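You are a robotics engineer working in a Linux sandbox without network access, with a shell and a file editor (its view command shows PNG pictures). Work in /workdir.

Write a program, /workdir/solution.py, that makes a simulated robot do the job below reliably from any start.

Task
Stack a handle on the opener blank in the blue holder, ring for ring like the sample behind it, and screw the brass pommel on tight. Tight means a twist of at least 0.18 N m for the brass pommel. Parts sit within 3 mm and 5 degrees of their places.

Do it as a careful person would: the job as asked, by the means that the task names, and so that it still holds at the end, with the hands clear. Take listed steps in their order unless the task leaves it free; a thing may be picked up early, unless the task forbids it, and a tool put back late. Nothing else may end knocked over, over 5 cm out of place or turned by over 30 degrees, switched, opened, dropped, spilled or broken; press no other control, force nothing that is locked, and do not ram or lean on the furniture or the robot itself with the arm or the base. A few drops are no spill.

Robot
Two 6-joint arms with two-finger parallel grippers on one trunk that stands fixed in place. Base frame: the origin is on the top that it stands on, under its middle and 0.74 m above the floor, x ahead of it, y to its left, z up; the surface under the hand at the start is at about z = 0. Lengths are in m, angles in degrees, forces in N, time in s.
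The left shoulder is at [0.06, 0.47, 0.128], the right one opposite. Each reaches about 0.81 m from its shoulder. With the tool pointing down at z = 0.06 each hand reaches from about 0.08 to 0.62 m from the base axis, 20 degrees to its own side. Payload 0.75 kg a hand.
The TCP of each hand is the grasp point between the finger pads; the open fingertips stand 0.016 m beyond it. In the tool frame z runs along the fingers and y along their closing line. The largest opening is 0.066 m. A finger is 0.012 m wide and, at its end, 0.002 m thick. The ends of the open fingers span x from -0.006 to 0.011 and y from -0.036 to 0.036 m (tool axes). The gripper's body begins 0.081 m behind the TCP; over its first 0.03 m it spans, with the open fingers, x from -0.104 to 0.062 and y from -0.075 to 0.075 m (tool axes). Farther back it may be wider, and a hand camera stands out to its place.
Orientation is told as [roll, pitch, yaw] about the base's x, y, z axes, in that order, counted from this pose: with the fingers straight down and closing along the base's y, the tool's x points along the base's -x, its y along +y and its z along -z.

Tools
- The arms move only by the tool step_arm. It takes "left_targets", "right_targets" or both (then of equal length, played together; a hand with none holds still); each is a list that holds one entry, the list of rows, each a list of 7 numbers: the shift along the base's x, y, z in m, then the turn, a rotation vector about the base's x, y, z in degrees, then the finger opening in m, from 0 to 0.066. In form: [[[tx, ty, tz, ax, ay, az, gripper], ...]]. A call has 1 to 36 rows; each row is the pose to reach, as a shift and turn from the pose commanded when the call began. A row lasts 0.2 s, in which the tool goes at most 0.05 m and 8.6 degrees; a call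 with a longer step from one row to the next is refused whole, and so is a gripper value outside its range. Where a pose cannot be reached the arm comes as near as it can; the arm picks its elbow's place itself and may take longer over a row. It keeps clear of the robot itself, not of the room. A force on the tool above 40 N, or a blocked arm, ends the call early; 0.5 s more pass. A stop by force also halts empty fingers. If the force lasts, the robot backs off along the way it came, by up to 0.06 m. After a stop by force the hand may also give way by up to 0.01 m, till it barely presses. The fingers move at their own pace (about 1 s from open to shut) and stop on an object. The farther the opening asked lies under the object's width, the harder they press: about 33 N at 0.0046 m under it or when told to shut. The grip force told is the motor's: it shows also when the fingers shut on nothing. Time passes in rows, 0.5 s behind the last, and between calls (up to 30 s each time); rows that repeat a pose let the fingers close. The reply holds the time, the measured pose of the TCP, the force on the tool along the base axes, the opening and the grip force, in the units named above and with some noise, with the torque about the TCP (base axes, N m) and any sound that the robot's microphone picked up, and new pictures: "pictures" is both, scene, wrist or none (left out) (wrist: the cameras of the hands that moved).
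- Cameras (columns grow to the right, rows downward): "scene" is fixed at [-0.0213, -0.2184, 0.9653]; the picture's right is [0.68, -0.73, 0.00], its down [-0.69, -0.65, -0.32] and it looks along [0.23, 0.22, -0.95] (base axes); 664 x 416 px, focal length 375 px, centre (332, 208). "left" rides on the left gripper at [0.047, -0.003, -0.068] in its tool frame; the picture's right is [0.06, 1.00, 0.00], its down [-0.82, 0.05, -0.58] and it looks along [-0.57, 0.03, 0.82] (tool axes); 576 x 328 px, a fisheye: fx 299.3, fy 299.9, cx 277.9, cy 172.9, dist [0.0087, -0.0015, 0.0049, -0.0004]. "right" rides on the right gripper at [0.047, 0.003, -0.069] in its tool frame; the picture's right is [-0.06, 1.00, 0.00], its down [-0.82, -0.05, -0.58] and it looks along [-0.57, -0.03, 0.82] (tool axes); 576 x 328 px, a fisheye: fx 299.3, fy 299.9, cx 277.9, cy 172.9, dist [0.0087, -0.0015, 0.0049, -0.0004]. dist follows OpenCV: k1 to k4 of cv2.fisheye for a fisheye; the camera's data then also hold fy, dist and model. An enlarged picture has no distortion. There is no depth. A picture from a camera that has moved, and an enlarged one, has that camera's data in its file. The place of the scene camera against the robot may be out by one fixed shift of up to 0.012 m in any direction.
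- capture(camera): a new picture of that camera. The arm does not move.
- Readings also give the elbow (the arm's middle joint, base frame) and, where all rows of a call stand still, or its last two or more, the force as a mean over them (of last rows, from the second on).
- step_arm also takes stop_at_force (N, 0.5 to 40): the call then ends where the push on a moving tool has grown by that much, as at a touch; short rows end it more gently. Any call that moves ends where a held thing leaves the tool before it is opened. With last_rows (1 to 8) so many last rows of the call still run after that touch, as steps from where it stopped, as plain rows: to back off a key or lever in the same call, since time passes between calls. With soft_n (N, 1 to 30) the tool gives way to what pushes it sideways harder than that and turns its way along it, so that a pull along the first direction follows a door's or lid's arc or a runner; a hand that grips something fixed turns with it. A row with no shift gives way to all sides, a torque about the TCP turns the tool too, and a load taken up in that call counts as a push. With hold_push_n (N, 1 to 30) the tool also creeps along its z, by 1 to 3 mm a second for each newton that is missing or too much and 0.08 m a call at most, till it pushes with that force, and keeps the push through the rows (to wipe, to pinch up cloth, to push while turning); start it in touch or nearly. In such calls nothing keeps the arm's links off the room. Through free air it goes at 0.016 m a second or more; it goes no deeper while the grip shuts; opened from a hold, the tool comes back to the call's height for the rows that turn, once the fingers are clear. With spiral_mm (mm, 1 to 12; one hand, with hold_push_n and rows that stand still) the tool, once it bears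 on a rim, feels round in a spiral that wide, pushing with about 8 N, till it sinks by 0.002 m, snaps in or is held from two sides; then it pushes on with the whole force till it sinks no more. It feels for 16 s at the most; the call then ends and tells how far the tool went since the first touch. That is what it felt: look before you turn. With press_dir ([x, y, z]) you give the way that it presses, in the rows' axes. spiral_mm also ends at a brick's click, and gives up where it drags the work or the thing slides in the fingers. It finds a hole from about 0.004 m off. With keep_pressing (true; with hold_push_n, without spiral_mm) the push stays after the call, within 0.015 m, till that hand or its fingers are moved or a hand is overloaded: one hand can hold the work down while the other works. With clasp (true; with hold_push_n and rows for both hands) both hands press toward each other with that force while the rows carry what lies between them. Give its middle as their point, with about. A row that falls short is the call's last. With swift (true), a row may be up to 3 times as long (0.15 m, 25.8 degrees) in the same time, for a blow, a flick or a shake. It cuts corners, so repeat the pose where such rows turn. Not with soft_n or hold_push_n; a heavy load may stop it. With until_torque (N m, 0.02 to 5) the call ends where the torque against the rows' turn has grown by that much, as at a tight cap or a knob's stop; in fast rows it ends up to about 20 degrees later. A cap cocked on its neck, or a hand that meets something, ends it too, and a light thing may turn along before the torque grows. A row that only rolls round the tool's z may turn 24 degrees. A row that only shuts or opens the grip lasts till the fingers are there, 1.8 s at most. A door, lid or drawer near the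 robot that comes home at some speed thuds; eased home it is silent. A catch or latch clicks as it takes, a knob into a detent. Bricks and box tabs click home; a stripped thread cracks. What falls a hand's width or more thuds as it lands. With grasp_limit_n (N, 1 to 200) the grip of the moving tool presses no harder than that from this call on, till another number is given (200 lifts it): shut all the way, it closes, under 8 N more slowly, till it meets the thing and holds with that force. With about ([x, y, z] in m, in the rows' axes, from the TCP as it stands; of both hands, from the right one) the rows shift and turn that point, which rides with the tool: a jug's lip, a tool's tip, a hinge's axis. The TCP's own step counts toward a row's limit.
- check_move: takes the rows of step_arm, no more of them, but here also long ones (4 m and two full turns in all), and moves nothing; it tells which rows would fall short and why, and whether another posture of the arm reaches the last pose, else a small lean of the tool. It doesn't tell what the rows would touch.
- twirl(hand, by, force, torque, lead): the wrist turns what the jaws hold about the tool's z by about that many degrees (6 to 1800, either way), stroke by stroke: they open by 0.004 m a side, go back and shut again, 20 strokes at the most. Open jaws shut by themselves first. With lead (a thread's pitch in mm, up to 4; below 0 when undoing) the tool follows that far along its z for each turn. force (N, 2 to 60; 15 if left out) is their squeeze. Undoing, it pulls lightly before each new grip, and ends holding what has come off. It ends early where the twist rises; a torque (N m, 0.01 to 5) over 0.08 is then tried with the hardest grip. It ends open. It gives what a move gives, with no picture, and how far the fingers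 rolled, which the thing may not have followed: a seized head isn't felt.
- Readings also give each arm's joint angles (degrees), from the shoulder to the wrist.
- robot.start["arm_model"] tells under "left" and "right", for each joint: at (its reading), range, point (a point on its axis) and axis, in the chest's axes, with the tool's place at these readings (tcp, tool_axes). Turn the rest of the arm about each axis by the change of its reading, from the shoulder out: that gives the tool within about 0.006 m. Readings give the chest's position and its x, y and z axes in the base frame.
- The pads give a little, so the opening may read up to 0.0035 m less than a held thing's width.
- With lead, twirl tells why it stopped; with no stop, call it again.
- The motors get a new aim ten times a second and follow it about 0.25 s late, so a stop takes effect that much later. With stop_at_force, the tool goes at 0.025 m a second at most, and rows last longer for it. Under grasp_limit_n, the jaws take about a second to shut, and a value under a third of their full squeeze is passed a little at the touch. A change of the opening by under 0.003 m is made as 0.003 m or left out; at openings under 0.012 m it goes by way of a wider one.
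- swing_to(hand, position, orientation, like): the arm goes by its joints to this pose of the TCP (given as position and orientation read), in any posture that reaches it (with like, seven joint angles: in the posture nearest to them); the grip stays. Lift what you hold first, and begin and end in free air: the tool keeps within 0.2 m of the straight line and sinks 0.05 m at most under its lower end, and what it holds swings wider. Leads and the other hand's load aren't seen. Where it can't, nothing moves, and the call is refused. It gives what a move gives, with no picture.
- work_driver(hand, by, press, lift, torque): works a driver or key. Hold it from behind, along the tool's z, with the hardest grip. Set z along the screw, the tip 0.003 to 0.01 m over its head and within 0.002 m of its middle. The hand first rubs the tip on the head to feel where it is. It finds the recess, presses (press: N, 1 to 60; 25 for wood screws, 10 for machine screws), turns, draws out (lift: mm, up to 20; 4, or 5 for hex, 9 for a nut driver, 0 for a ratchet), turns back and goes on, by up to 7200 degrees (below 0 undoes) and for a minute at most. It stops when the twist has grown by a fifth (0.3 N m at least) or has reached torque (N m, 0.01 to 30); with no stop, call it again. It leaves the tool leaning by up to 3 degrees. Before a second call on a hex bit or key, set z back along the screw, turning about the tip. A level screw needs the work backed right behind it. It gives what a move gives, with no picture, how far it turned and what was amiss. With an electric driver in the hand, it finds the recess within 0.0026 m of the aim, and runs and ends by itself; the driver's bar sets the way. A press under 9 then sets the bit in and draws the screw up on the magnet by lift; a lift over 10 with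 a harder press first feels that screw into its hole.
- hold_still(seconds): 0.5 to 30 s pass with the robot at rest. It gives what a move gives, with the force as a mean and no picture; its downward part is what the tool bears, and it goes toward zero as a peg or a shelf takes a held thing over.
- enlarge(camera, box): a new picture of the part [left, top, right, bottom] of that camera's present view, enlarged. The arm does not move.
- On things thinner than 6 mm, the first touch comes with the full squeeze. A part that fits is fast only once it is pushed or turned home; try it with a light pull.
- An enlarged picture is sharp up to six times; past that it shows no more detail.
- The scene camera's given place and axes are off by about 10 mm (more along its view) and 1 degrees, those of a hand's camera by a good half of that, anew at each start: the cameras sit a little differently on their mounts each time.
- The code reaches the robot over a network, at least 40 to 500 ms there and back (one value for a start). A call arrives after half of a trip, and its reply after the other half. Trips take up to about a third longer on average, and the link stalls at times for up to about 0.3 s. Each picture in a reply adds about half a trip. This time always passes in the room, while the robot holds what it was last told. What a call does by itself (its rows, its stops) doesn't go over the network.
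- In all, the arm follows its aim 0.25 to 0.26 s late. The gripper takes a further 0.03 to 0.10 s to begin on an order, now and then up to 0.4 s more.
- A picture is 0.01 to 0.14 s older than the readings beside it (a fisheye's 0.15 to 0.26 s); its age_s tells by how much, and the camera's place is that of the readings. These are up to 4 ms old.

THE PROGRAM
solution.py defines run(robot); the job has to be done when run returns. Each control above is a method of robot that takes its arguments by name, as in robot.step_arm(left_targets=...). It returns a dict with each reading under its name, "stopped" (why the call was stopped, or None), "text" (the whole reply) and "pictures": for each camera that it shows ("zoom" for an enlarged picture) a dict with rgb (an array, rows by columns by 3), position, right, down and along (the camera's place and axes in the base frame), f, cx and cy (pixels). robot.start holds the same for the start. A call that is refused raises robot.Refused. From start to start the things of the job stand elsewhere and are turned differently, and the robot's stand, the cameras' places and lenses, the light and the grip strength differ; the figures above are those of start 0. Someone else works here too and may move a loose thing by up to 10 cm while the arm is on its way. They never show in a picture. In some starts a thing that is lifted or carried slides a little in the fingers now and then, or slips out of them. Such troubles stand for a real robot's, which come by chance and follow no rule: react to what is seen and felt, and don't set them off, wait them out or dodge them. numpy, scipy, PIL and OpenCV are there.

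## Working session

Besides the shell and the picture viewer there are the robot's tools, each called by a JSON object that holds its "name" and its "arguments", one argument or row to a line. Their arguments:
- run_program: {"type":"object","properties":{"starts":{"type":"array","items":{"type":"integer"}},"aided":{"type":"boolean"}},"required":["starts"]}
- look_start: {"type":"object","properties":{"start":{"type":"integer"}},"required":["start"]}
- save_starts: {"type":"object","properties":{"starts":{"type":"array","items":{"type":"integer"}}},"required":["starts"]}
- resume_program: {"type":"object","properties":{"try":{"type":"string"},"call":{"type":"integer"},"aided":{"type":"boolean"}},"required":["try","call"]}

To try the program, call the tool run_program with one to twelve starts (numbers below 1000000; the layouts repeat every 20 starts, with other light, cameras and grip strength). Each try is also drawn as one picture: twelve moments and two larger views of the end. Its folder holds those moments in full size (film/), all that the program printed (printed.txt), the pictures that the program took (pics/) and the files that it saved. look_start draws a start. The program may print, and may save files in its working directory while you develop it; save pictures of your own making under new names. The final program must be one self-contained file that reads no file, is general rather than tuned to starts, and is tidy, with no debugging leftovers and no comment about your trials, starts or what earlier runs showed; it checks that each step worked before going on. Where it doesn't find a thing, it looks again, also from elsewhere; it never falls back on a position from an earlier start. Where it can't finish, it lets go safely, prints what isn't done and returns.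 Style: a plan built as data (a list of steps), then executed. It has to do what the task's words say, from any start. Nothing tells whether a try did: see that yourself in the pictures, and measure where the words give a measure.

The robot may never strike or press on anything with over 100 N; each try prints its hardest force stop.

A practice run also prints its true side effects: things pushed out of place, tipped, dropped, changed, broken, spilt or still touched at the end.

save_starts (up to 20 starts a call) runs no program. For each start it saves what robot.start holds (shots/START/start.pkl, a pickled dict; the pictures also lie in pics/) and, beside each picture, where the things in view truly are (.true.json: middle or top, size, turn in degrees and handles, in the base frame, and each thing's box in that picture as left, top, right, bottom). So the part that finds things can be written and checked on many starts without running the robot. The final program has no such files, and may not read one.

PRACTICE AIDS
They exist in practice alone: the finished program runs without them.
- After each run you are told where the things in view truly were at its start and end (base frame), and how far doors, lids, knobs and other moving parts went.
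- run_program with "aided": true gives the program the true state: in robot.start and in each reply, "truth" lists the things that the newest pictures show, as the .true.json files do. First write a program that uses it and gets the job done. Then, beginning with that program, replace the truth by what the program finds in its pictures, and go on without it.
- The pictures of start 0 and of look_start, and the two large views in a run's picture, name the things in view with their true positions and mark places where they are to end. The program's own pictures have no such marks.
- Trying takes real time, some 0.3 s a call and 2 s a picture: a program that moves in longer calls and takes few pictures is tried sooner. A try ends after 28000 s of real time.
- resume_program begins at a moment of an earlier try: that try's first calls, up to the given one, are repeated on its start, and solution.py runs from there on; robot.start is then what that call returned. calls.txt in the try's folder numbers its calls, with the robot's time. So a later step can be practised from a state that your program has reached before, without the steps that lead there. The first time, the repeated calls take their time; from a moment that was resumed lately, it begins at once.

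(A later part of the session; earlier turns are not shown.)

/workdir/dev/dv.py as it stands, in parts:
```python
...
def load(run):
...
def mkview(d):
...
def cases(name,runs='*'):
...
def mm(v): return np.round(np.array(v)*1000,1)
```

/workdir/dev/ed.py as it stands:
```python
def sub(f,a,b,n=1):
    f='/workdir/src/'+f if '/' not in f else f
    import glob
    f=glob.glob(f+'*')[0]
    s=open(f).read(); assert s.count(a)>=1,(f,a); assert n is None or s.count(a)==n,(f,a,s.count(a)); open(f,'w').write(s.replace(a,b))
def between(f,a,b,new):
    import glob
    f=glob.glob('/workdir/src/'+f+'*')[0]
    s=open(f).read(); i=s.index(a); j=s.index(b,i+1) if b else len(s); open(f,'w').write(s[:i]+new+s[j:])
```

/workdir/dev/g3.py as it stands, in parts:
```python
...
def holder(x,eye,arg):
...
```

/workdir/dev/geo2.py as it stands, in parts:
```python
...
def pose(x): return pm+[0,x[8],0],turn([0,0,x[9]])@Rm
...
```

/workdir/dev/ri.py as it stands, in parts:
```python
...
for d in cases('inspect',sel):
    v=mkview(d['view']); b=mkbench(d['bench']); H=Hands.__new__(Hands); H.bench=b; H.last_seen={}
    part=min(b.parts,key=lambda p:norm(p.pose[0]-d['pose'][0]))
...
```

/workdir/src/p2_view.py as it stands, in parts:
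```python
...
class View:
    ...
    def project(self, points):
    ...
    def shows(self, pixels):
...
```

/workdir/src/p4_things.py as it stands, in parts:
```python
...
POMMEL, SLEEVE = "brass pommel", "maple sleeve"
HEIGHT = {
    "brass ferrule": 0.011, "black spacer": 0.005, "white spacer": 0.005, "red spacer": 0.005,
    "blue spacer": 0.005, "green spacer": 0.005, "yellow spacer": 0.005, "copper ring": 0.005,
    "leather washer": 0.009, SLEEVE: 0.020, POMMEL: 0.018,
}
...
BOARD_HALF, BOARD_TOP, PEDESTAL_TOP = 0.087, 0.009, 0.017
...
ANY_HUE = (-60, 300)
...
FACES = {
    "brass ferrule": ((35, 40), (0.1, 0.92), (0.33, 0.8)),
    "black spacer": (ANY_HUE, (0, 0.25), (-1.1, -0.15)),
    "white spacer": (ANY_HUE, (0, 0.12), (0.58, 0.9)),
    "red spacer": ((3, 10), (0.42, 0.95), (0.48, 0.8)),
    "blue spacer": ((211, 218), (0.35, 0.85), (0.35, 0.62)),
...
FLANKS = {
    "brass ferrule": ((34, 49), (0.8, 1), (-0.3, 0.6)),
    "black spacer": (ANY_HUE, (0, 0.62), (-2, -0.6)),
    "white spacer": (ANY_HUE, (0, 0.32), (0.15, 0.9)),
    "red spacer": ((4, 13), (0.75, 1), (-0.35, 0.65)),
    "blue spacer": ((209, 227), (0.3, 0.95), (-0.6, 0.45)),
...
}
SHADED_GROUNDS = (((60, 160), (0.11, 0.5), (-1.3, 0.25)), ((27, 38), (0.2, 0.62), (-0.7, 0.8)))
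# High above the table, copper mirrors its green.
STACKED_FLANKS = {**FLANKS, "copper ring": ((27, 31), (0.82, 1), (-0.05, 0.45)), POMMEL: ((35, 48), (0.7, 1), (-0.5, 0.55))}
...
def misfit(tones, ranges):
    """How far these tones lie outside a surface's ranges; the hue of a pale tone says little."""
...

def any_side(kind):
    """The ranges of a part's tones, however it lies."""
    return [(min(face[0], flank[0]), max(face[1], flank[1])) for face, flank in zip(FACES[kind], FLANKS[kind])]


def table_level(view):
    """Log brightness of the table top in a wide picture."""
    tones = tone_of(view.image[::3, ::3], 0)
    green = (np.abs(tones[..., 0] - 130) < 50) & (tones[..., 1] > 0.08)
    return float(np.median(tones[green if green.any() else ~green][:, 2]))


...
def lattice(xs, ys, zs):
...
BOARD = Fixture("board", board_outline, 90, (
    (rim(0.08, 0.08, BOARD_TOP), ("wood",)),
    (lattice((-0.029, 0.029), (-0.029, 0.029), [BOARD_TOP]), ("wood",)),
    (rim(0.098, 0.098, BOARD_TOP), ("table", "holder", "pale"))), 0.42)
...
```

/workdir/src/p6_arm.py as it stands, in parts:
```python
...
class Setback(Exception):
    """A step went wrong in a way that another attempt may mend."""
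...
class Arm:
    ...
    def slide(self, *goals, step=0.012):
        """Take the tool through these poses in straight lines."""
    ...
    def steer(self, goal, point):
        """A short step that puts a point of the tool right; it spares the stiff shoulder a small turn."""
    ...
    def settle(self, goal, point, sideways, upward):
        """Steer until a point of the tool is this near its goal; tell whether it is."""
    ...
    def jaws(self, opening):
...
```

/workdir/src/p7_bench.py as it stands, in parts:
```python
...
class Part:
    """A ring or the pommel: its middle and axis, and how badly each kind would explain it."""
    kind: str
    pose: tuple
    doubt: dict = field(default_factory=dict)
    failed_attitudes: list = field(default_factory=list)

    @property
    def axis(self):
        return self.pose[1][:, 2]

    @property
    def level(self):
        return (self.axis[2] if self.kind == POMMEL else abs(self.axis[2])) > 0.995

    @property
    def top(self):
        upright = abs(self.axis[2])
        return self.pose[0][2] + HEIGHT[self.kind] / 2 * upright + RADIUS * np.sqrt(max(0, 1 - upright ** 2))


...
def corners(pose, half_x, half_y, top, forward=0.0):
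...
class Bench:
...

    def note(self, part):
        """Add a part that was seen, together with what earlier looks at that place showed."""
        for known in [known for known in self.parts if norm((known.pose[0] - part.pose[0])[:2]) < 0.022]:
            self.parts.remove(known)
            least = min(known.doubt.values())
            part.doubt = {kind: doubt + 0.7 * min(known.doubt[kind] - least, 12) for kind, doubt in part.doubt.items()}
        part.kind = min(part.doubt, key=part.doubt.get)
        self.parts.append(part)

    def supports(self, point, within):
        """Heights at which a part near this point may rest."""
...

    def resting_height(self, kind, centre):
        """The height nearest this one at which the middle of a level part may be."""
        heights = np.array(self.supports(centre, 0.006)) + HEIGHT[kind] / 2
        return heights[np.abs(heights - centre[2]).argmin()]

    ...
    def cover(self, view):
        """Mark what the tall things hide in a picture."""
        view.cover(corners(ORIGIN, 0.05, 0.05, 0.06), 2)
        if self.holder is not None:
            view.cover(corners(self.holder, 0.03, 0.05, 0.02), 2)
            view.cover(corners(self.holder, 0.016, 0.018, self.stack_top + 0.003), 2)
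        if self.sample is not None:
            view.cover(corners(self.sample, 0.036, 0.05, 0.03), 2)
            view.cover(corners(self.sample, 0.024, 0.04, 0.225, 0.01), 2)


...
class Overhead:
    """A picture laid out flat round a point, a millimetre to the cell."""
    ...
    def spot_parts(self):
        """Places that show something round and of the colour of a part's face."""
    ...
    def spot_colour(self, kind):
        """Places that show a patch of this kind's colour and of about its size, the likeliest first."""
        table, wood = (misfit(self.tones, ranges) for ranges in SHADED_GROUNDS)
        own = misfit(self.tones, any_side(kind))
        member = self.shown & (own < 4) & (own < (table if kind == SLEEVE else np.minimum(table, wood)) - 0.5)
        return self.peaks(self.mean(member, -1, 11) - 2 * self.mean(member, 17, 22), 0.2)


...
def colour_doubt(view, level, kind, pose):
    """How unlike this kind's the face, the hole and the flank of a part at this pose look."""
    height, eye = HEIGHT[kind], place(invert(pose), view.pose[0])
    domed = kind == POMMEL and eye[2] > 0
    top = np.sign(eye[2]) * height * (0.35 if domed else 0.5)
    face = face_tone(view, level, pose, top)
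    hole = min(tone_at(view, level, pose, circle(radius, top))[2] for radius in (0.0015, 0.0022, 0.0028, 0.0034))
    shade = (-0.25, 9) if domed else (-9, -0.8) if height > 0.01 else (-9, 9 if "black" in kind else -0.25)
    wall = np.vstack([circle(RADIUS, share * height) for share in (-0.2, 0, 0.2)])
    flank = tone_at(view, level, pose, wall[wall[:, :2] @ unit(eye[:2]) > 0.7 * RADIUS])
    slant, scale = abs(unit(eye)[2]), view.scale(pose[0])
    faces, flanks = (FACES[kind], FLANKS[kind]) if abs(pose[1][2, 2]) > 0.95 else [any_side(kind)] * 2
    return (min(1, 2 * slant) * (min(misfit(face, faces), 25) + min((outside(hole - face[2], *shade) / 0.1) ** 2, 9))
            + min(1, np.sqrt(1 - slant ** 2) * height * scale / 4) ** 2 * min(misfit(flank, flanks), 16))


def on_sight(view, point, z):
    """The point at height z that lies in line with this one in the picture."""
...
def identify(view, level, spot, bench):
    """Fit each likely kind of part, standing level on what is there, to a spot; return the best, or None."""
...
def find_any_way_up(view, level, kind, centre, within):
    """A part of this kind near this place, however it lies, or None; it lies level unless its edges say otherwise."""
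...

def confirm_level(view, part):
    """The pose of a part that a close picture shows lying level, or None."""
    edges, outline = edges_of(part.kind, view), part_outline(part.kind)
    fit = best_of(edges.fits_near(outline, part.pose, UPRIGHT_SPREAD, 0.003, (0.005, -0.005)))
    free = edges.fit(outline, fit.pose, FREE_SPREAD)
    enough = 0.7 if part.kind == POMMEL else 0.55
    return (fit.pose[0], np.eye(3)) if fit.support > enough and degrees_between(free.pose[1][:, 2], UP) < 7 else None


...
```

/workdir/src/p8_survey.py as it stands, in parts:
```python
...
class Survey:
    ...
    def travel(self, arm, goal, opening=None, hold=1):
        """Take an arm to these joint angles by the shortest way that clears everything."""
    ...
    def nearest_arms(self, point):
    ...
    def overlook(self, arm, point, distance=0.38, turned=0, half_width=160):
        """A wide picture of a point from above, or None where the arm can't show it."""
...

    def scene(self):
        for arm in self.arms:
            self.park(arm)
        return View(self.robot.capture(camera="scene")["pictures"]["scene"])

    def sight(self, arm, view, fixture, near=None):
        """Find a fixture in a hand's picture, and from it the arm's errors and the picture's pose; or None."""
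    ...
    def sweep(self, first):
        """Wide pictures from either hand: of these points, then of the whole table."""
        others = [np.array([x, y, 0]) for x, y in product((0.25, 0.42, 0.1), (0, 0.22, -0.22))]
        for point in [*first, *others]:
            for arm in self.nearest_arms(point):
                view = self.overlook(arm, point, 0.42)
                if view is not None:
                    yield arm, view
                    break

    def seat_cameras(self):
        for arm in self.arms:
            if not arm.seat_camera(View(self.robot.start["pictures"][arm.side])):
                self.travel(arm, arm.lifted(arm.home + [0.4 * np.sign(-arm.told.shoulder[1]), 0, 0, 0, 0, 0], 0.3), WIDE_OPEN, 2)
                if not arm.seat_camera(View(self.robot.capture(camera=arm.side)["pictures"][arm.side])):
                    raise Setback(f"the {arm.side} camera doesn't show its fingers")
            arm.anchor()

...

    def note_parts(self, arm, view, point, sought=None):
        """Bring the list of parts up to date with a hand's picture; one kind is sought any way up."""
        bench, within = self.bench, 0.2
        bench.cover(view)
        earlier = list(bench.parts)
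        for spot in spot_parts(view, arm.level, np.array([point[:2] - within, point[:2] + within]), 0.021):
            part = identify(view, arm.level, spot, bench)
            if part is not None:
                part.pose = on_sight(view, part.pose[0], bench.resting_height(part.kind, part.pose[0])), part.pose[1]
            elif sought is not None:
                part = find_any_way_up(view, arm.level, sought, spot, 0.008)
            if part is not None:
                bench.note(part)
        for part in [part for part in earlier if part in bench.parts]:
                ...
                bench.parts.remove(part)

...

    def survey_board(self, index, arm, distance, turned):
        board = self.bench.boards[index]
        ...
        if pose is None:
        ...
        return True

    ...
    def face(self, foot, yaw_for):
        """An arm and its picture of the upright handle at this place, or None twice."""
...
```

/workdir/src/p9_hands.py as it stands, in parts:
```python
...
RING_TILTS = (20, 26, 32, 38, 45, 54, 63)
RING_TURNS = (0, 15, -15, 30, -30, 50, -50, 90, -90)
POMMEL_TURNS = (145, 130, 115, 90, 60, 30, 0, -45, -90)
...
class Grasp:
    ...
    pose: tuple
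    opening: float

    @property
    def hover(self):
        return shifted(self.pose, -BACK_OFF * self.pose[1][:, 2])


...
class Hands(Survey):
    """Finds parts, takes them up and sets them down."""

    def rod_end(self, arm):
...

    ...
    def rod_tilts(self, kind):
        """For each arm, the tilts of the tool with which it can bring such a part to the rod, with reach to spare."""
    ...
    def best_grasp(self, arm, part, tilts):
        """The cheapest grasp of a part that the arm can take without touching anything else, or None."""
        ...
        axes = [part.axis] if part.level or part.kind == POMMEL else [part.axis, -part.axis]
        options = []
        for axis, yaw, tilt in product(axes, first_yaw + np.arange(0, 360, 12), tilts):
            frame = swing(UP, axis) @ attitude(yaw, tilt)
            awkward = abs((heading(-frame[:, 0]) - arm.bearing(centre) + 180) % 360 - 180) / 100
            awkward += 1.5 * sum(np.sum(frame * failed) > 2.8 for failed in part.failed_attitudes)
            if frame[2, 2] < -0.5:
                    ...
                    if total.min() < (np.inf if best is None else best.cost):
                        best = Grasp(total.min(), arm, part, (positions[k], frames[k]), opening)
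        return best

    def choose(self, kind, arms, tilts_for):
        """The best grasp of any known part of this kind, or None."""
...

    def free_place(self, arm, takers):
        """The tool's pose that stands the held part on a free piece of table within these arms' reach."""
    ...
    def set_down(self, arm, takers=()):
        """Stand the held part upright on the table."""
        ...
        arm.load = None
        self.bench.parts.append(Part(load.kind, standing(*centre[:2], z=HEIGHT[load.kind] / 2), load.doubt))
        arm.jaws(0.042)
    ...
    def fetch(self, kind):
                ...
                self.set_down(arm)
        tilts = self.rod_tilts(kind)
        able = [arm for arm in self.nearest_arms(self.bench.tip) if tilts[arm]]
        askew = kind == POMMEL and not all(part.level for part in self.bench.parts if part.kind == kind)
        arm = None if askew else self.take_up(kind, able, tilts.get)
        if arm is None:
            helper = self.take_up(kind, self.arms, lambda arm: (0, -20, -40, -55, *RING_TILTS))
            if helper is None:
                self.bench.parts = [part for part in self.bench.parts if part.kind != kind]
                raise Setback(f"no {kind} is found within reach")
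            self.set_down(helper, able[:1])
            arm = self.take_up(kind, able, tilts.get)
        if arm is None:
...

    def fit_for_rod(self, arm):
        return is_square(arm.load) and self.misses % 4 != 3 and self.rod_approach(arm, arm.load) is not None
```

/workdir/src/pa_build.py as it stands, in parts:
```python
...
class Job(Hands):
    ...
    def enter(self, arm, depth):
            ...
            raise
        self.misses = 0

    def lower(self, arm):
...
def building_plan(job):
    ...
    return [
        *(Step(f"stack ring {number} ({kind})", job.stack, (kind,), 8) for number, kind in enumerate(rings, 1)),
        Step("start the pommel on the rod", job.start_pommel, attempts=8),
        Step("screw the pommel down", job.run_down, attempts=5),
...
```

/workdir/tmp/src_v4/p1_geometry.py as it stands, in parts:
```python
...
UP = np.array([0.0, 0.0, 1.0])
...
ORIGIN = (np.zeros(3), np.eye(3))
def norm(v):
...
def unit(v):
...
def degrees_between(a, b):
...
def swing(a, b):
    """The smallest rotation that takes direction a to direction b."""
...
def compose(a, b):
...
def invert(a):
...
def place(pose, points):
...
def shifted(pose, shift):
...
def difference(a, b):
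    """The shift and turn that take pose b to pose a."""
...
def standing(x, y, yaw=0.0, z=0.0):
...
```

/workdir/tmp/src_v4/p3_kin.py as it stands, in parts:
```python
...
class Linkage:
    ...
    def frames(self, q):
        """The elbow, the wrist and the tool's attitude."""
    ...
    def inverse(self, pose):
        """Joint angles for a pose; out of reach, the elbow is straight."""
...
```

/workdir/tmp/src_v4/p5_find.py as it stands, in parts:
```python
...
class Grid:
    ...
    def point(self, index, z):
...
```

View /workdir/tmp/m.png

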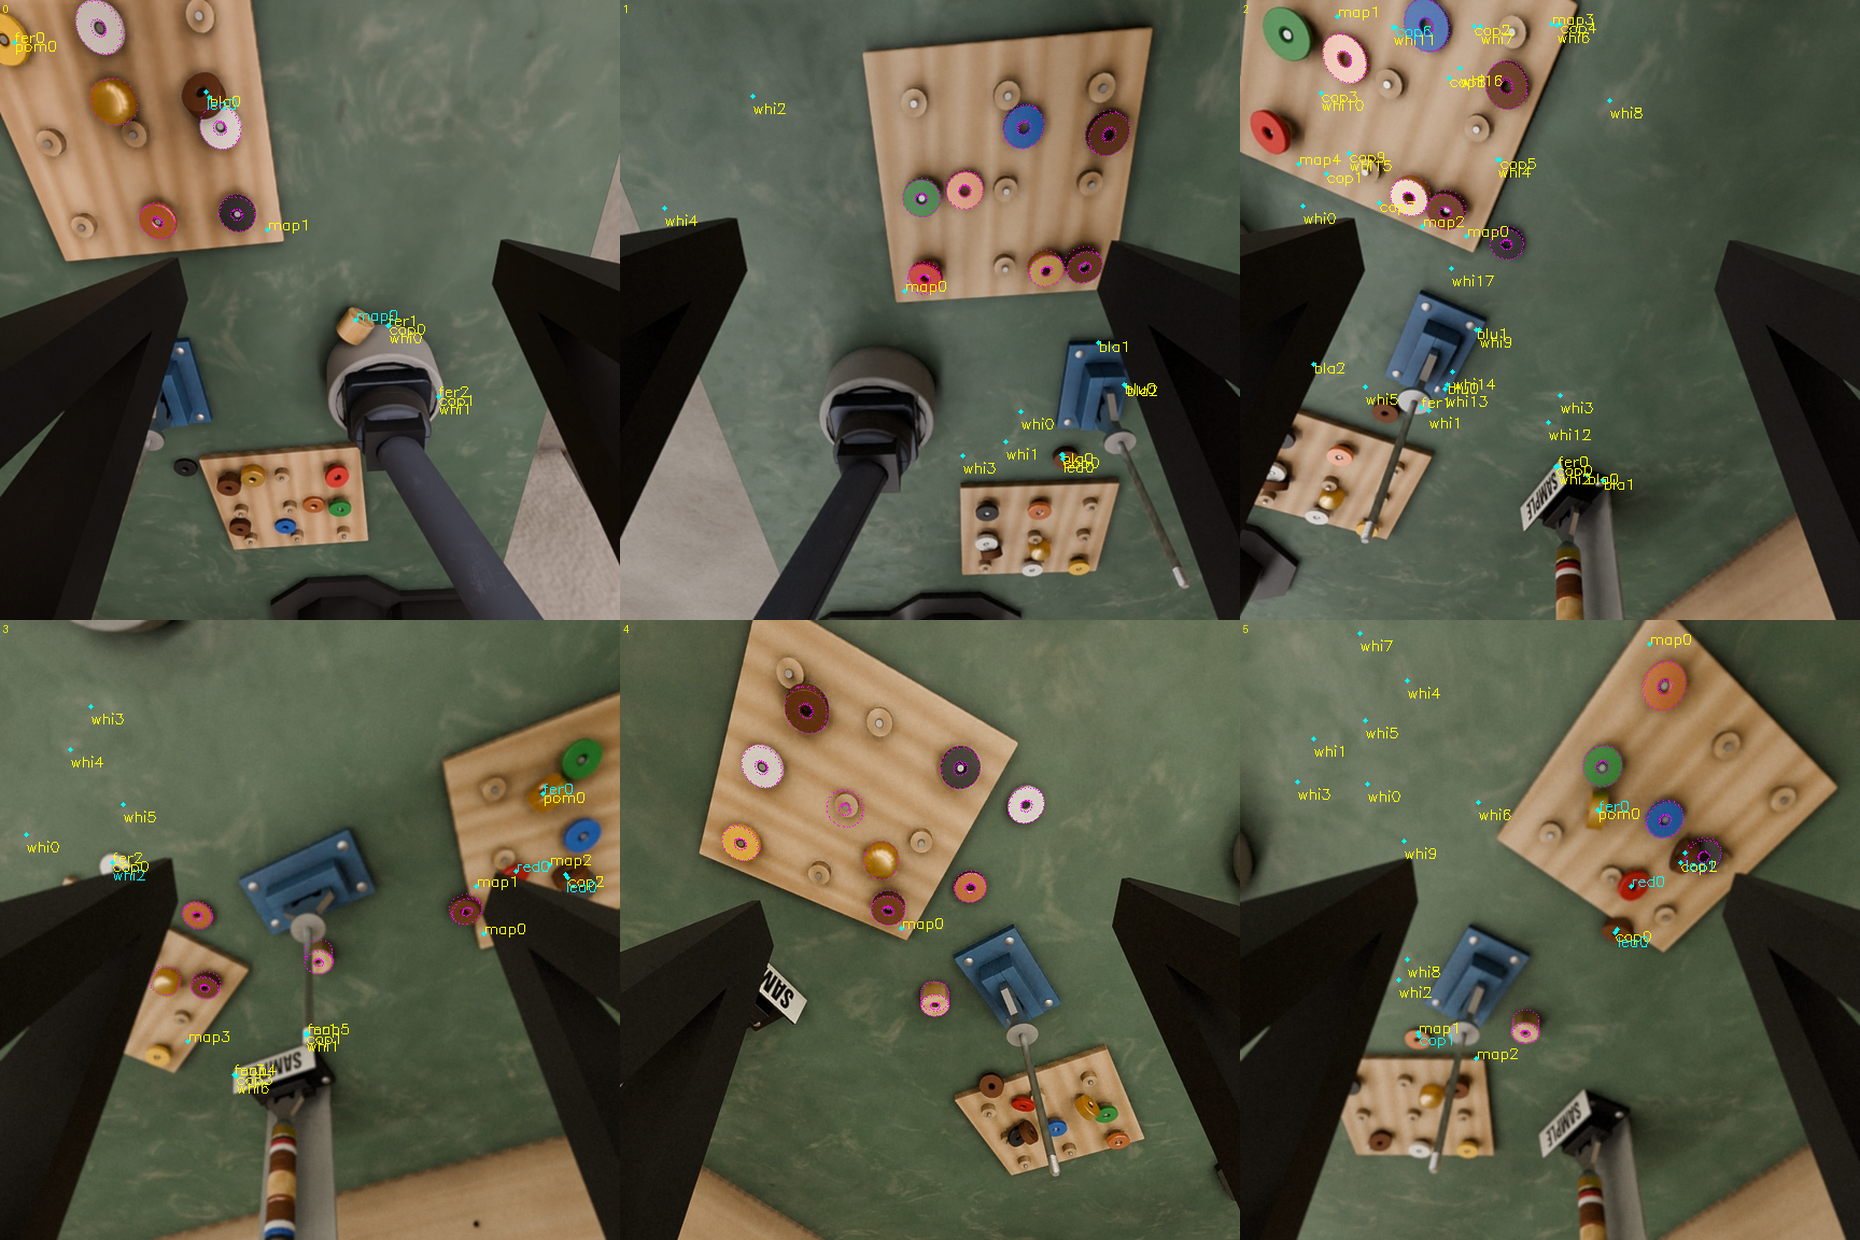

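```bash
cd /workdir/dev; python3 - <<'EOF'
from ed import *
between('p4','SHADED_GROUNDS','# High above','''ANY_SIDE = {kind: [(min(face[0], flank[0]), max(face[1], flank[1])) for face, flank in zip(FACES[kind], FLANKS[kind])]
            for kind in HEIGHT}
# Tones that give a part away from afar, and those of the table and the wood in light or shade.
PATCHES = {**ANY_SIDE, "white spacer": (ANY_HUE, (0, 0.14), (0.45, 0.9)), "brass ferrule": ANY_SIDE[POMMEL],
           "copper ring": ((19, 27), (0.5, 0.92), (0.25, 0.86))}
SHADED_GROUNDS = (((60, 160), (0.11, 0.5), (-1.3, 0.25)), ((27, 38), (0.2, 0.62), (-0.7, 0.8)))
''')
between('p4','def any_side','def table_level','')
sub('p7','[any_side(kind)] * 2','[ANY_SIDE[kind]] * 2')
sub('p7','own = misfit(self.tones, any_side(kind))','own = misfit(self.tones, PATCHES[kind])')
sub('p7','''        view.cover(corners(ORIGIN, 0.05, 0.05, 0.06), 2)
''','''        view.cover(corners(ORIGIN, 0.045, 0.045, 0.06), 2)
        for shoulder in self.shoulders:
            view.cover(corners(standing(*shoulder[:2]), 0.1, 0.1, 0.04), 2)
''')
sub('p7','''    def resting_height(''','''    def on_board(self, point):
        return 0.0 not in self.supports(point, 0.002)

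    def resting_height(''')
between('p8','    def note_parts','    def survey_board','''    def note_parts(self, arm, view, point):
        """Bring the list of the parts that lie level up to date with a hand's picture; return it laid out flat."""
        bench, within = self.bench, 0.2
        bench.cover(view)
        earlier, overhead = list(bench.parts), Overhead(view, arm.level, np.r_[point[:2], 0.021], within)
        for spot in overhead.spot_parts():
            part = identify(view, arm.level, spot, bench)
            if part is not None:
                part.pose = on_sight(view, part.pose[0], bench.resting_height(part.kind, part.pose[0])), part.pose[1]
                bench.note(part)
        for part in [part for part in earlier if part in bench.parts]:
            round_it = view.project(part.pose[0] + lattice((-0.018, 0.018), (-0.018, 0.018), [0]))
            if view.shows(round_it).all() and np.abs(part.pose[0] - point)[:2].max() < within - 0.015:
                bench.parts.remove(part)
        return overhead

    def look_round(self, point, distance, turned, kind):
        """Look anew at what is round a point; return the spots that have a kind's colour but no known part."""
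        bench = self.bench
        arm, view = self.overlook_with_any(point, distance, turned)
        if view is None:
            return []
        for index, board in enumerate(bench.boards):
            if norm(board[0] - point) < 0.12:
                bench.boards[index] = self.sight(arm, view, BOARD, board) or board
        spots = self.note_parts(arm, view, point).spot_colour(kind)
        return [spot for spot in spots if norm(spot - point) < 0.17 and not (kind == SLEEVE and bench.on_board(spot))
                and all(norm(spot - on_sight(view, part.pose[0], spot[2])) > 0.012 for part in bench.parts)]

    def look_closer(self, spot, kind):
        """See whether a part of this kind lies at a spot, whichever way up, and if so note it."""
        arm, view = self.overlook_with_any(spot, 0.17, 0, 70)
        if view is not None:
            spots = Overhead(view, arm.level, spot, 0.045).spot_colour(kind)
            found = (find_any_way_up(view, arm.level, kind, near, 0.007) for near in [*spots[:2], spot])
            part = next((part for part in found if part and part.doubt[kind] < 12), None)
            if part is not None:
                self.bench.note(part)

''')
sub('p8','''    def scene(self):''','''    def overlook_with_any(self, point, *way):
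        """The nearest arm that can show a point from above and its picture, or None twice."""
        views = ((arm, self.overlook(arm, point, *way)) for arm in self.nearest_arms(point))
        return next((pair for pair in views if pair[1] is not None), (None, None))

    def scene(self):''')
between('p8','        for point in [*first, *others]:','    def seat_cameras','''        views = (self.overlook_with_any(point, 0.42) for point in [*first, *others])
        return ((arm, view) for arm, view in views if view is not None)

''')
EOF
grep -n "spot_parts\|last_seen\|\.choose\|take_up" ../src/*.py
```

```text
../src/p7_bench.py:179:    def spot_parts(self):
../src/p8_survey.py:23:        self.last_seen = {}
../src/p8_survey.py:188:        for spot in overhead.spot_parts():
../src/p9_hands.py:149:        spots = sorted(spot_parts(view, arm.level, area, part.top), key=lambda spot: norm(spot - part.pose[0]))
../src/p9_hands.py:155:            self.last_seen[kind] = part.pose[0]
../src/p9_hands.py:182:        arm.opening, self.last_seen[part.kind] = grasp.opening, part.pose[0]
../src/p9_hands.py:204:        centre = self.last_seen.pop(kind, bench.holder[0]) * [1, 1, 0]
../src/p9_hands.py:215:    def take_up(self, kind, arms, tilts_for):
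../src/p9_hands.py:217:        if kind in self.last_seen:
../src/p9_hands.py:221:        grasp = self.choose(kind, arms, tilts_for)
../src/p9_hands.py:229:        del self.last_seen[kind]
../src/p9_hands.py:270:        arm = None if askew else self.take_up(kind, able, tilts.get)
../src/p9_hands.py:272:            helper = self.take_up(kind, self.arms, lambda arm: (0, -20, -40, -55, *RING_TILTS))
../src/p9_hands.py:277:            arm = self.take_up(kind, able, tilts.get)
../src/pa_build.py:143:        if kind not in self.last_seen or norm((self.last_seen[kind] - bench.tip)[:2]) > 0.04:
../src/pa_build.py:154:            self.last_seen[kind] = bench.tip
../src/pa_build.py:158:        del self.last_seen[kind]
../src/pa_build.py:218:        self.pommel, self.last_seen[POMMEL] = place(arm.tool, arm.load.pose[0]), self.bench.tip
../src/pa_build.py:290:                self.last_seen[arm.load.kind] = arm.tool[0]
```

```bash
cd /workdir/dev; python3 - <<'EOF'
from ed import *
sub('p4','''# Tones that give a part away from afar, and those of the table and the wood in light or shade.''','''# Tones that give a part away from afar, and those of the table, the holder and the wood in light or shade.''')
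sub('p4','''SHADED_GROUNDS = (((60, 160), (0.11, 0.5), (-1.3, 0.25)), ((27, 38), (0.2, 0.62), (-0.7, 0.8)))''',
'''GROUNDS = (((60, 160), (0.11, 0.5), (-1.3, 0.25)), ((195, 211), (0.3, 0.8), (-2, 0.4)), ((27, 38), (0.2, 0.62), (-0.7, 0.8)))''')
sub('p7','''        table, wood = (misfit(self.tones, ranges) for ranges in SHADED_GROUNDS)
        own = misfit(self.tones, PATCHES[kind])
        member = self.shown & (own < 4) & (own < (table if kind == SLEEVE else np.minimum(table, wood)) - 0.5)
''','''        ground = np.min([misfit(self.tones, ranges) for ranges in (GROUNDS[:-1] if kind == SLEEVE else GROUNDS)], axis=0)
        member = self.shown & (misfit(self.tones, PATCHES[kind]) < np.minimum(4, ground - 0.5))
''')
sub('p7','''            view.cover(corners(self.holder, 0.03, 0.05, 0.02), 2)
''','')
sub('p7','''    """A ring or the pommel: its middle and axis, and how badly each kind would explain it."""''','''    """A ring or the pommel: its middle and axis, how badly each kind would explain it, and whether it has moved."""''')
sub('p7','    failed_attitudes: list = field(default_factory=list)\n','    strayed: bool = False\n')
sub('p7','''    def note(self, part):''','''    def parts_of(self, kind):
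        return [part for part in self.parts if part.kind == kind]

    def note(self, part):''')
sub('p7','''def confirm_level(''','''def find_stray(view, level, kind, point, *others):
    """A part of this kind, however it lies, at a patch of its colour near a point or at another place; or None."""
    spots = [spot for spot in Overhead(view, level, point, 0.055).spot_colour(kind) if norm(spot - point) < 0.03]
    parts = (find_any_way_up(view, level, kind, start, 0.008) for start in (*spots[:2], *others))
    return min(filter(None, parts), key=lambda part: part.doubt[kind], default=None)


def confirm_level(''')
between('p8','''        spots = self.note_parts(arm, view, point).spot_colour''','    def survey_board','''        spots = [on_sight(view, spot, 0.01 + BOARD_TOP * bench.on_board(spot))
                 for spot in self.note_parts(arm, view, point).spot_colour(kind)]
        return [spot for spot in spots if norm(spot - point) < 0.17 and not (kind == SLEEVE and bench.on_board(spot))
                and all(norm(spot - on_sight(view, part.pose[0], spot[2])) > 0.012 for part in bench.parts)]

    def look_closer(self, spot, kind):
        """See whether a part of this kind lies at a spot, whichever way up, and if so note it."""
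        arm, view = self.overlook_with_any(spot, 0.17, 0, 80)
        if view is not None:
            self.bench.cover(view)
            part = find_stray(view, arm.level, kind, spot)
            if part is not None and part.doubt[kind] < 12:
                self.bench.parts = [other for other in self.bench.parts if norm(other.pose[0] - part.pose[0]) > 0.01]
                self.bench.parts.append(part)

    def search(self, kind, thorough):
        """Look for one more part of a kind: round where one last was and, if thorough, all over the table."""
        bench = self.bench
        centre = self.last_seen.pop(kind, bench.holder[0]) * [1, 1, 0]
        looks = [(centre, 0.3, -30), (centre, 0.4, 40), (centre, 0.4, -80)]
        if thorough:
            places = [board[0] for board in bench.boards] + list(lattice((0.08, 0.26, 0.44), (-0.3, -0.1, 0.1, 0.3), [0]))
            looks += [(point, 0.38, 0) for point in sorted(places, key=lambda point: norm(point - centre))]
        known, checked = [part.pose[0] for part in bench.parts_of(kind)], []

        def found():
            for part in bench.parts_of(kind):
                part.strayed = all(norm((part.pose[0] - point)[:2]) > 0.022 for point in known)
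            return any(part.strayed for part in bench.parts_of(kind))

        for look in looks:
            spots = [spot for spot in self.look_round(*look, kind) if all(norm(spot - old) > 0.015 for old in checked)]
            for spot in spots[:3]:
                if not found():
                    checked.append(spot)
                    self.look_closer(spot, kind)
            if found():
                return

''')
sub('p8','''        self.last_seen = {}
''','''        self.last_seen = {}
''')
# hands
sub('p9','''RING_TURNS =''','''ANY_TILTS = (0, -20, -40, -55, *RING_TILTS)
RING_TURNS =''')
sub('p9','''    opening: float

''','''    opening: float
    tilts: tuple

''')
sub('p9','''    """Finds parts, takes them up and sets them down."""
''','''    """Takes parts up and sets them down."""

    def __init__(self, robot):
        super().__init__(robot)
        self.failed_grasps = []
        self.misses = 0

    def failed_attitudes(self, part):
        return [grasp.pose[1] for grasp in self.failed_grasps if norm(grasp.part.pose[0] - part.pose[0]) < 0.02]
''')
sub('p8','        self.misses = 0\n','')
sub('p9','''        options = []
        for axis''','''        options, failures = [], self.failed_attitudes(part)
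        for axis''')
sub('p9','for failed in part.failed_attitudes)','for failed in failures)')
sub('p9','(positions[k], frames[k]), opening)','(positions[k], frames[k]), opening, tilts)')
between('p9','    def choose(','    def free_place','''    def choose(self, parts, tilts):
        """The best grasp of any of these parts, with the tilts that each arm may use; or None."""
        best = None
        for arm, part in sorted(product(filter(tilts.get, self.arms), parts), key=lambda pair: self.detour(*pair)):
            if best is None or self.detour(arm, part) + 0.5 < best[0]:
                grasp = self.best_grasp(arm, part, tilts[arm])
                if grasp is not None and (best is None or grasp.cost + self.detour(arm, part) < best[0]):
                    best = grasp.cost + self.detour(arm, part), grasp
        return best and best[1]

    def detour(self, arm, part):
        """What speaks against this arm's taking this part, other than the grasp itself."""
        far = max(0, norm(part.pose[0] - arm.told.shoulder) - 0.4)
        return 10 * far + 0.5 * arm.parked + 0.1 * max(0, part.doubt[part.kind]) + len(self.failed_attitudes(part))

    def next_grasp(self, kind, rod_tilts):
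        """A grasp that suits the rod, or else any. A stray part comes first, as it may lie on another."""
        if kind in self.last_seen or not self.bench.parts_of(kind):
            self.search(kind, thorough=not self.bench.parts_of(kind))
        parts = self.bench.parts_of(kind)
        for among in ([part for part in parts if part.strayed and len(self.failed_attitudes(part)) < 3], parts):
            grasp = (self.choose([part for part in among if part.level or kind != POMMEL], rod_tilts)
                     or self.choose(among, dict.fromkeys(self.arms, ANY_TILTS)))
            if grasp is not None:
                return grasp
        self.bench.parts = [part for part in self.bench.parts if part.kind != kind]
        raise Setback(f"no {kind} is found within reach")

    def recognise(self, arm, view, part):
        """A part as it lies in a close picture, or another of its kind close by; or None."""
        kind, centre = part.kind, part.pose[0]
        if not part.level:
            return find_stray(view, arm.level, kind, centre, centre)
        spots = Overhead(view, arm.level, np.r_[centre[:2], part.top], 0.05).spot_parts()
        for spot in sorted(spots, key=lambda spot: norm(spot - centre))[:3]:
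            other = identify(view, arm.level, spot, self.bench)
            if other is not None and other.kind != kind:
                self.bench.note(other)
            elif other is not None:
                pose = confirm_level(view, other)
                return replace(other, pose=pose) if pose else find_any_way_up(view, arm.level, kind, other.pose[0], 0.016)
        return find_stray(view, arm.level, kind, centre, centre)

    def inspect(self, arm, part):
        """Look at a part from close by; return it as it lies, and learn how far the arm is out there."""
        bench, kind = self.bench, part.kind
        view = arm.look(part.pose[0], 105)
        bench.cover(view)
        bench.parts.remove(part)
        found = self.recognise(arm, view, part)
        if found is None:
            self.last_seen[kind] = part.pose[0]
            raise Setback(f"the {kind} isn't where it was")
        drift = found.pose[0] - part.pose[0]
        if not (found.level and part.level and norm(drift) < 0.017):
            rise = found.pose[0][2] - bench.resting_height(kind, found.pose[0])
            drift = rise * UP if found.level and abs(rise) < 0.005 else arm.drift * UP
        found.pose, found.strayed, arm.drift = shifted(found.pose, -drift), part.strayed, drift
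        bench.parts = [other for other in bench.parts if other.kind != kind or norm(other.pose[0] - found.pose[0]) > 0.015]
        bench.parts.append(found)
        return found

    def hover(self, grasp):
        """Bring the hand over a part, and return the grasp that suits it as it is seen to lie from there."""
        arm, part = grasp.arm, grasp.part
        for _ in range(4):
            self.travel(arm, arm.linkage.inverse(grasp.hover), grasp.opening)
            part = self.inspect(arm, part)
            grasp = self.best_grasp(arm, part, grasp.tilts)
            if grasp is None:
                raise Setback(f"the {part.kind} can't be reached as it lies")
            grasp.pose = shifted(grasp.pose, arm.drift)
            change = difference(grasp.hover, arm.tool)
            if norm(change[:3]) < 0.016 and norm(change[3:]) < np.radians(15):
                return grasp
        raise Setback(f"the {part.kind} doesn't keep its place")

    def pick(self, planned):
        """Take a part up, after a close look at it."""
        self.failed_grasps.append(planned)
        self.failed_grasps[-1] = grasp = self.hover(planned)
        arm, part = grasp.arm, grasp.part
        seen = shifted(part.pose, arm.drift)
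        middle, near = place(invert(grasp.pose), seen[0]), shifted(grasp.pose, 0.002 * UP)
        arm.opening, self.last_seen[part.kind] = grasp.opening, part.pose[0]
        self.bench.parts.remove(part)
        try:
            arm.slide(shifted(grasp.pose, -0.018 * grasp.pose[1][:, 2]), near, step=0.009)
            if not arm.settle(near, middle, 0.0015, 0.0012):
                raise Setback(f"the fingers didn't get down to the {part.kind}")
            arm.steer(grasp.pose, middle)
            arm.jaws(0)
            if not 0.021 < arm.gap < 0.028:
                raise Setback(f"the fingers didn't close on the {part.kind}")
        except Setback:
            arm.jaws(grasp.opening)
            arm.slide(grasp.hover)
            raise
        position, axes = compose(invert(arm.tool), seen)
        axis = axes[:, 2] * (1 if part.kind == POMMEL else -np.sign(axes[2, 2]))
        arm.load = Part(part.kind, (position * [1, 0, 1], swing(UP, unit(axis * [1, 0, 1]))), part.doubt)
        arm.slide(shifted(arm.tool, 0.03 * UP), step=0.01)
        del self.last_seen[part.kind], self.failed_grasps[-1]

''')
sub('p9','z=HEIGHT[load.kind] / 2), load.doubt))','z=HEIGHT[load.kind] / 2), load.doubt, True))')
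between('p9','''        tilts = self.rod_tilts(kind)
        able''','    def fit_for_rod','''        tilts = self.rod_tilts(kind)
        taker = next(filter(tilts.get, self.nearest_arms(self.bench.tip)))
        for _ in range(3):
            grasp = self.next_grasp(kind, tilts)
            self.pick(grasp)
            if grasp.tilts is not ANY_TILTS:
                return grasp.arm
            self.set_down(grasp.arm, [taker])
        raise Setback(f"the {kind} can't be taken for the rod")

''')
sub('pa','job.stack, (kind,), 8)','job.stack, (kind,), 12)')
sub('pa','job.start_pommel, attempts=8)','job.start_pommel, attempts=12)')
EOF
sed -i 's/H.last_seen={}/H.last_seen={}; H.failed_grasps=[]/' ri.py; python3 ri.py | grep -v 'pommel.*t0$'; cat > tc.py <<'EOF'
from dv import *
ims=[]
for d in cases('close'):
    v=mkview(d['view']); c=np.array(d['truth']['centre']); k=d['kind']; t0=time.time(); out=[]
    for dz in (0,.008,-.008):
        p=find_stray(v,d['level'],k,on_sight(v,c,c[2]+dz))
        out.append(p and 'd%.0f t%.0f %s'%(p.doubt[k],degrees_between(p.axis,UP),mm(p.pose[0]-c).round()))
    false=[(kk,'%.0f'%p.doubt[kk],'t%.0f'%degrees_between(p.axis,UP)) for kk in HEIGHT if kk!=k for p in [find_stray(v,d['level'],kk,c)] if p and p.doubt[kk]<12]
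    print(k,out,false)
EOF
python3 tc.py
```

```text
3 026_start20 267 brass pommel old [ 153.  -232.6   21.4] t15 new [ 153.5 -231.6   19.1] t17
4 026_start20 269 brass pommel old [ 152.7 -232.6   22.4] t23 new [ 153.4 -232.    21.3] t24
5 026_start24 141 maple sleeve old None new [466.6 155.5  13.9] t0
7 026_start24 285 brass pommel old None new None
18 026_start27 292 brass pommel old None new None
20 026_start34 145 maple sleeve old [162.1 152.7  29. ] t43 new None
21 026_start34 149 maple sleeve old [179.9 149.3  13.4] t90 new None
22 026_start34 154 maple sleeve old [ 149.2 -102.    10. ] t87 new None
23 026_start34 156 maple sleeve old [282.7 -66.4  26.8] t86 new None
24 026_start34 159 maple sleeve old None new [293.5 -70.8  25.9] t67
25 026_start34 302 brass pommel old [ 237.  -138.6   23.9] t19 new [ 237.4 -138.    21.9] t24
26 026_start34 304 brass pommel old [ 237.2 -138.7   24. ] t19 new [ 237.5 -138.1   22.3] t25
118 24.20221447944641
red spacer ['d-2 t18 [-10.  -2.   2.]', 'd-3 t18 [-10.  -2.   2.]', 'd-2 t18 [-10.  -2.   2.]'] []
leather washer ['d1 t0 [-8. -5.  2.]', 'd1 t0 [-8. -5.  2.]', 'd1 t0 [-8. -5.  2.]'] [('maple sleeve', '5', 't70')]
leather washer ['d-0 t44 [ 1. -6.  1.]', 'd7 t32 [ 1. -8.  3.]', 'd0 t44 [ 1. -6.  1.]'] []
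copper ring ['d2 t0 [-10.  -3.   1.]', 'd2 t0 [-10.  -3.   1.]', 'd2 t0 [-10.  -3.   1.]'] []
leather washer ['d-1 t0 [-1. -5.  4.]', 'd-1 t0 [-1. -5.  4.]', 'd-1 t0 [-1. -5.  4.]'] []
white spacer [None, None, None] [('leather washer', '-1', 't44')]
blue spacer ['d2 t0 [-9. -3.  2.]', 'd2 t0 [-9. -3.  2.]', 'd2 t0 [-9. -3.  2.]'] []
black spacer ['d12 t0 [-11.  -6.   4.]', 'd12 t0 [-11.  -6.   4.]', 'd12 t0 [-11.  -6.   4.]'] []
brass pommel ['d2 t0 [ 1. -5.  2.]', 'd1 t0 [ 1. -5.  2.]', 'd1 t0 [ 1. -5.  2.]'] []
brass ferrule ['d2 t90 [-10.   6.   2.]', 'd2 t90 [-10.   6.   2.]', 'd6 t85 [-8.  4. -0.]'] []
red spacer ['d-0 t19 [-10.   5.   3.]', 'd-1 t19 [-10.   5.   3.]', 'd-0 t19 [-10.   5.   3.]'] []
leather washer ['d1 t89 [-11.   6.   4.]', None, 'd2 t89 [-11.   6.   4.]'] [('black spacer', '6', 't30')]
leather washer ['d-2 t20 [-11.  -1.   2.]', 'd-2 t21 [-11.  -1.   2.]', 'd-1 t20 [-11.  -1.   2.]'] []
leather washer [None, 'd1 t33 [-9.  5.  4.]', 'd1 t33 [-9.  5.  4.]'] []
blue spacer ['d-1 t0 [-10.   5.   2.]', 'd-1 t0 [-10.   5.   2.]', 'd-1 t0 [-10.   5.   2.]'] [('leather washer', '1', 't89')]
black spacer ['d4 t30 [-11.   5.   3.]', 'd3 t30 [-11.   5.   3.]', 'd8 t37 [-8.  3. -0.]'] []
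brass pommel ['d-1 t0 [-10.   0.   2.]', 'd-1 t0 [-10.   0.   2.]', 'd-1 t0 [-10.   0.   2.]'] []
```

```bash
cd /workdir; ls; wc -l src/*.py; cat dev/build.sh; ls runs | tail -8
```

```text
__pycache__
dev
pics
runs
shots
solution.py
src
start0
tmp
    16 src/p0_head.py
   123 src/p1_geometry.py
   170 src/p2_view.py
    59 src/p3_kin.py
   165 src/p4_things.py
    48 src/p5_find.py
   248 src/p6_arm.py
   351 src/p7_bench.py
   283 src/p8_survey.py
   286 src/p9_hands.py
   349 src/pa_build.py
  2098 total
#!/bin/bash
# build.sh [extra files...] -> solution.py
cd /workdir; cat src/p*.py "$@" > solution.py; python3 -m py_compile solution.py && wc -l solution.py
024_start3
025_start1
026_start20
026_start24
026_start27
026_start34
027_start2
027_start5
```

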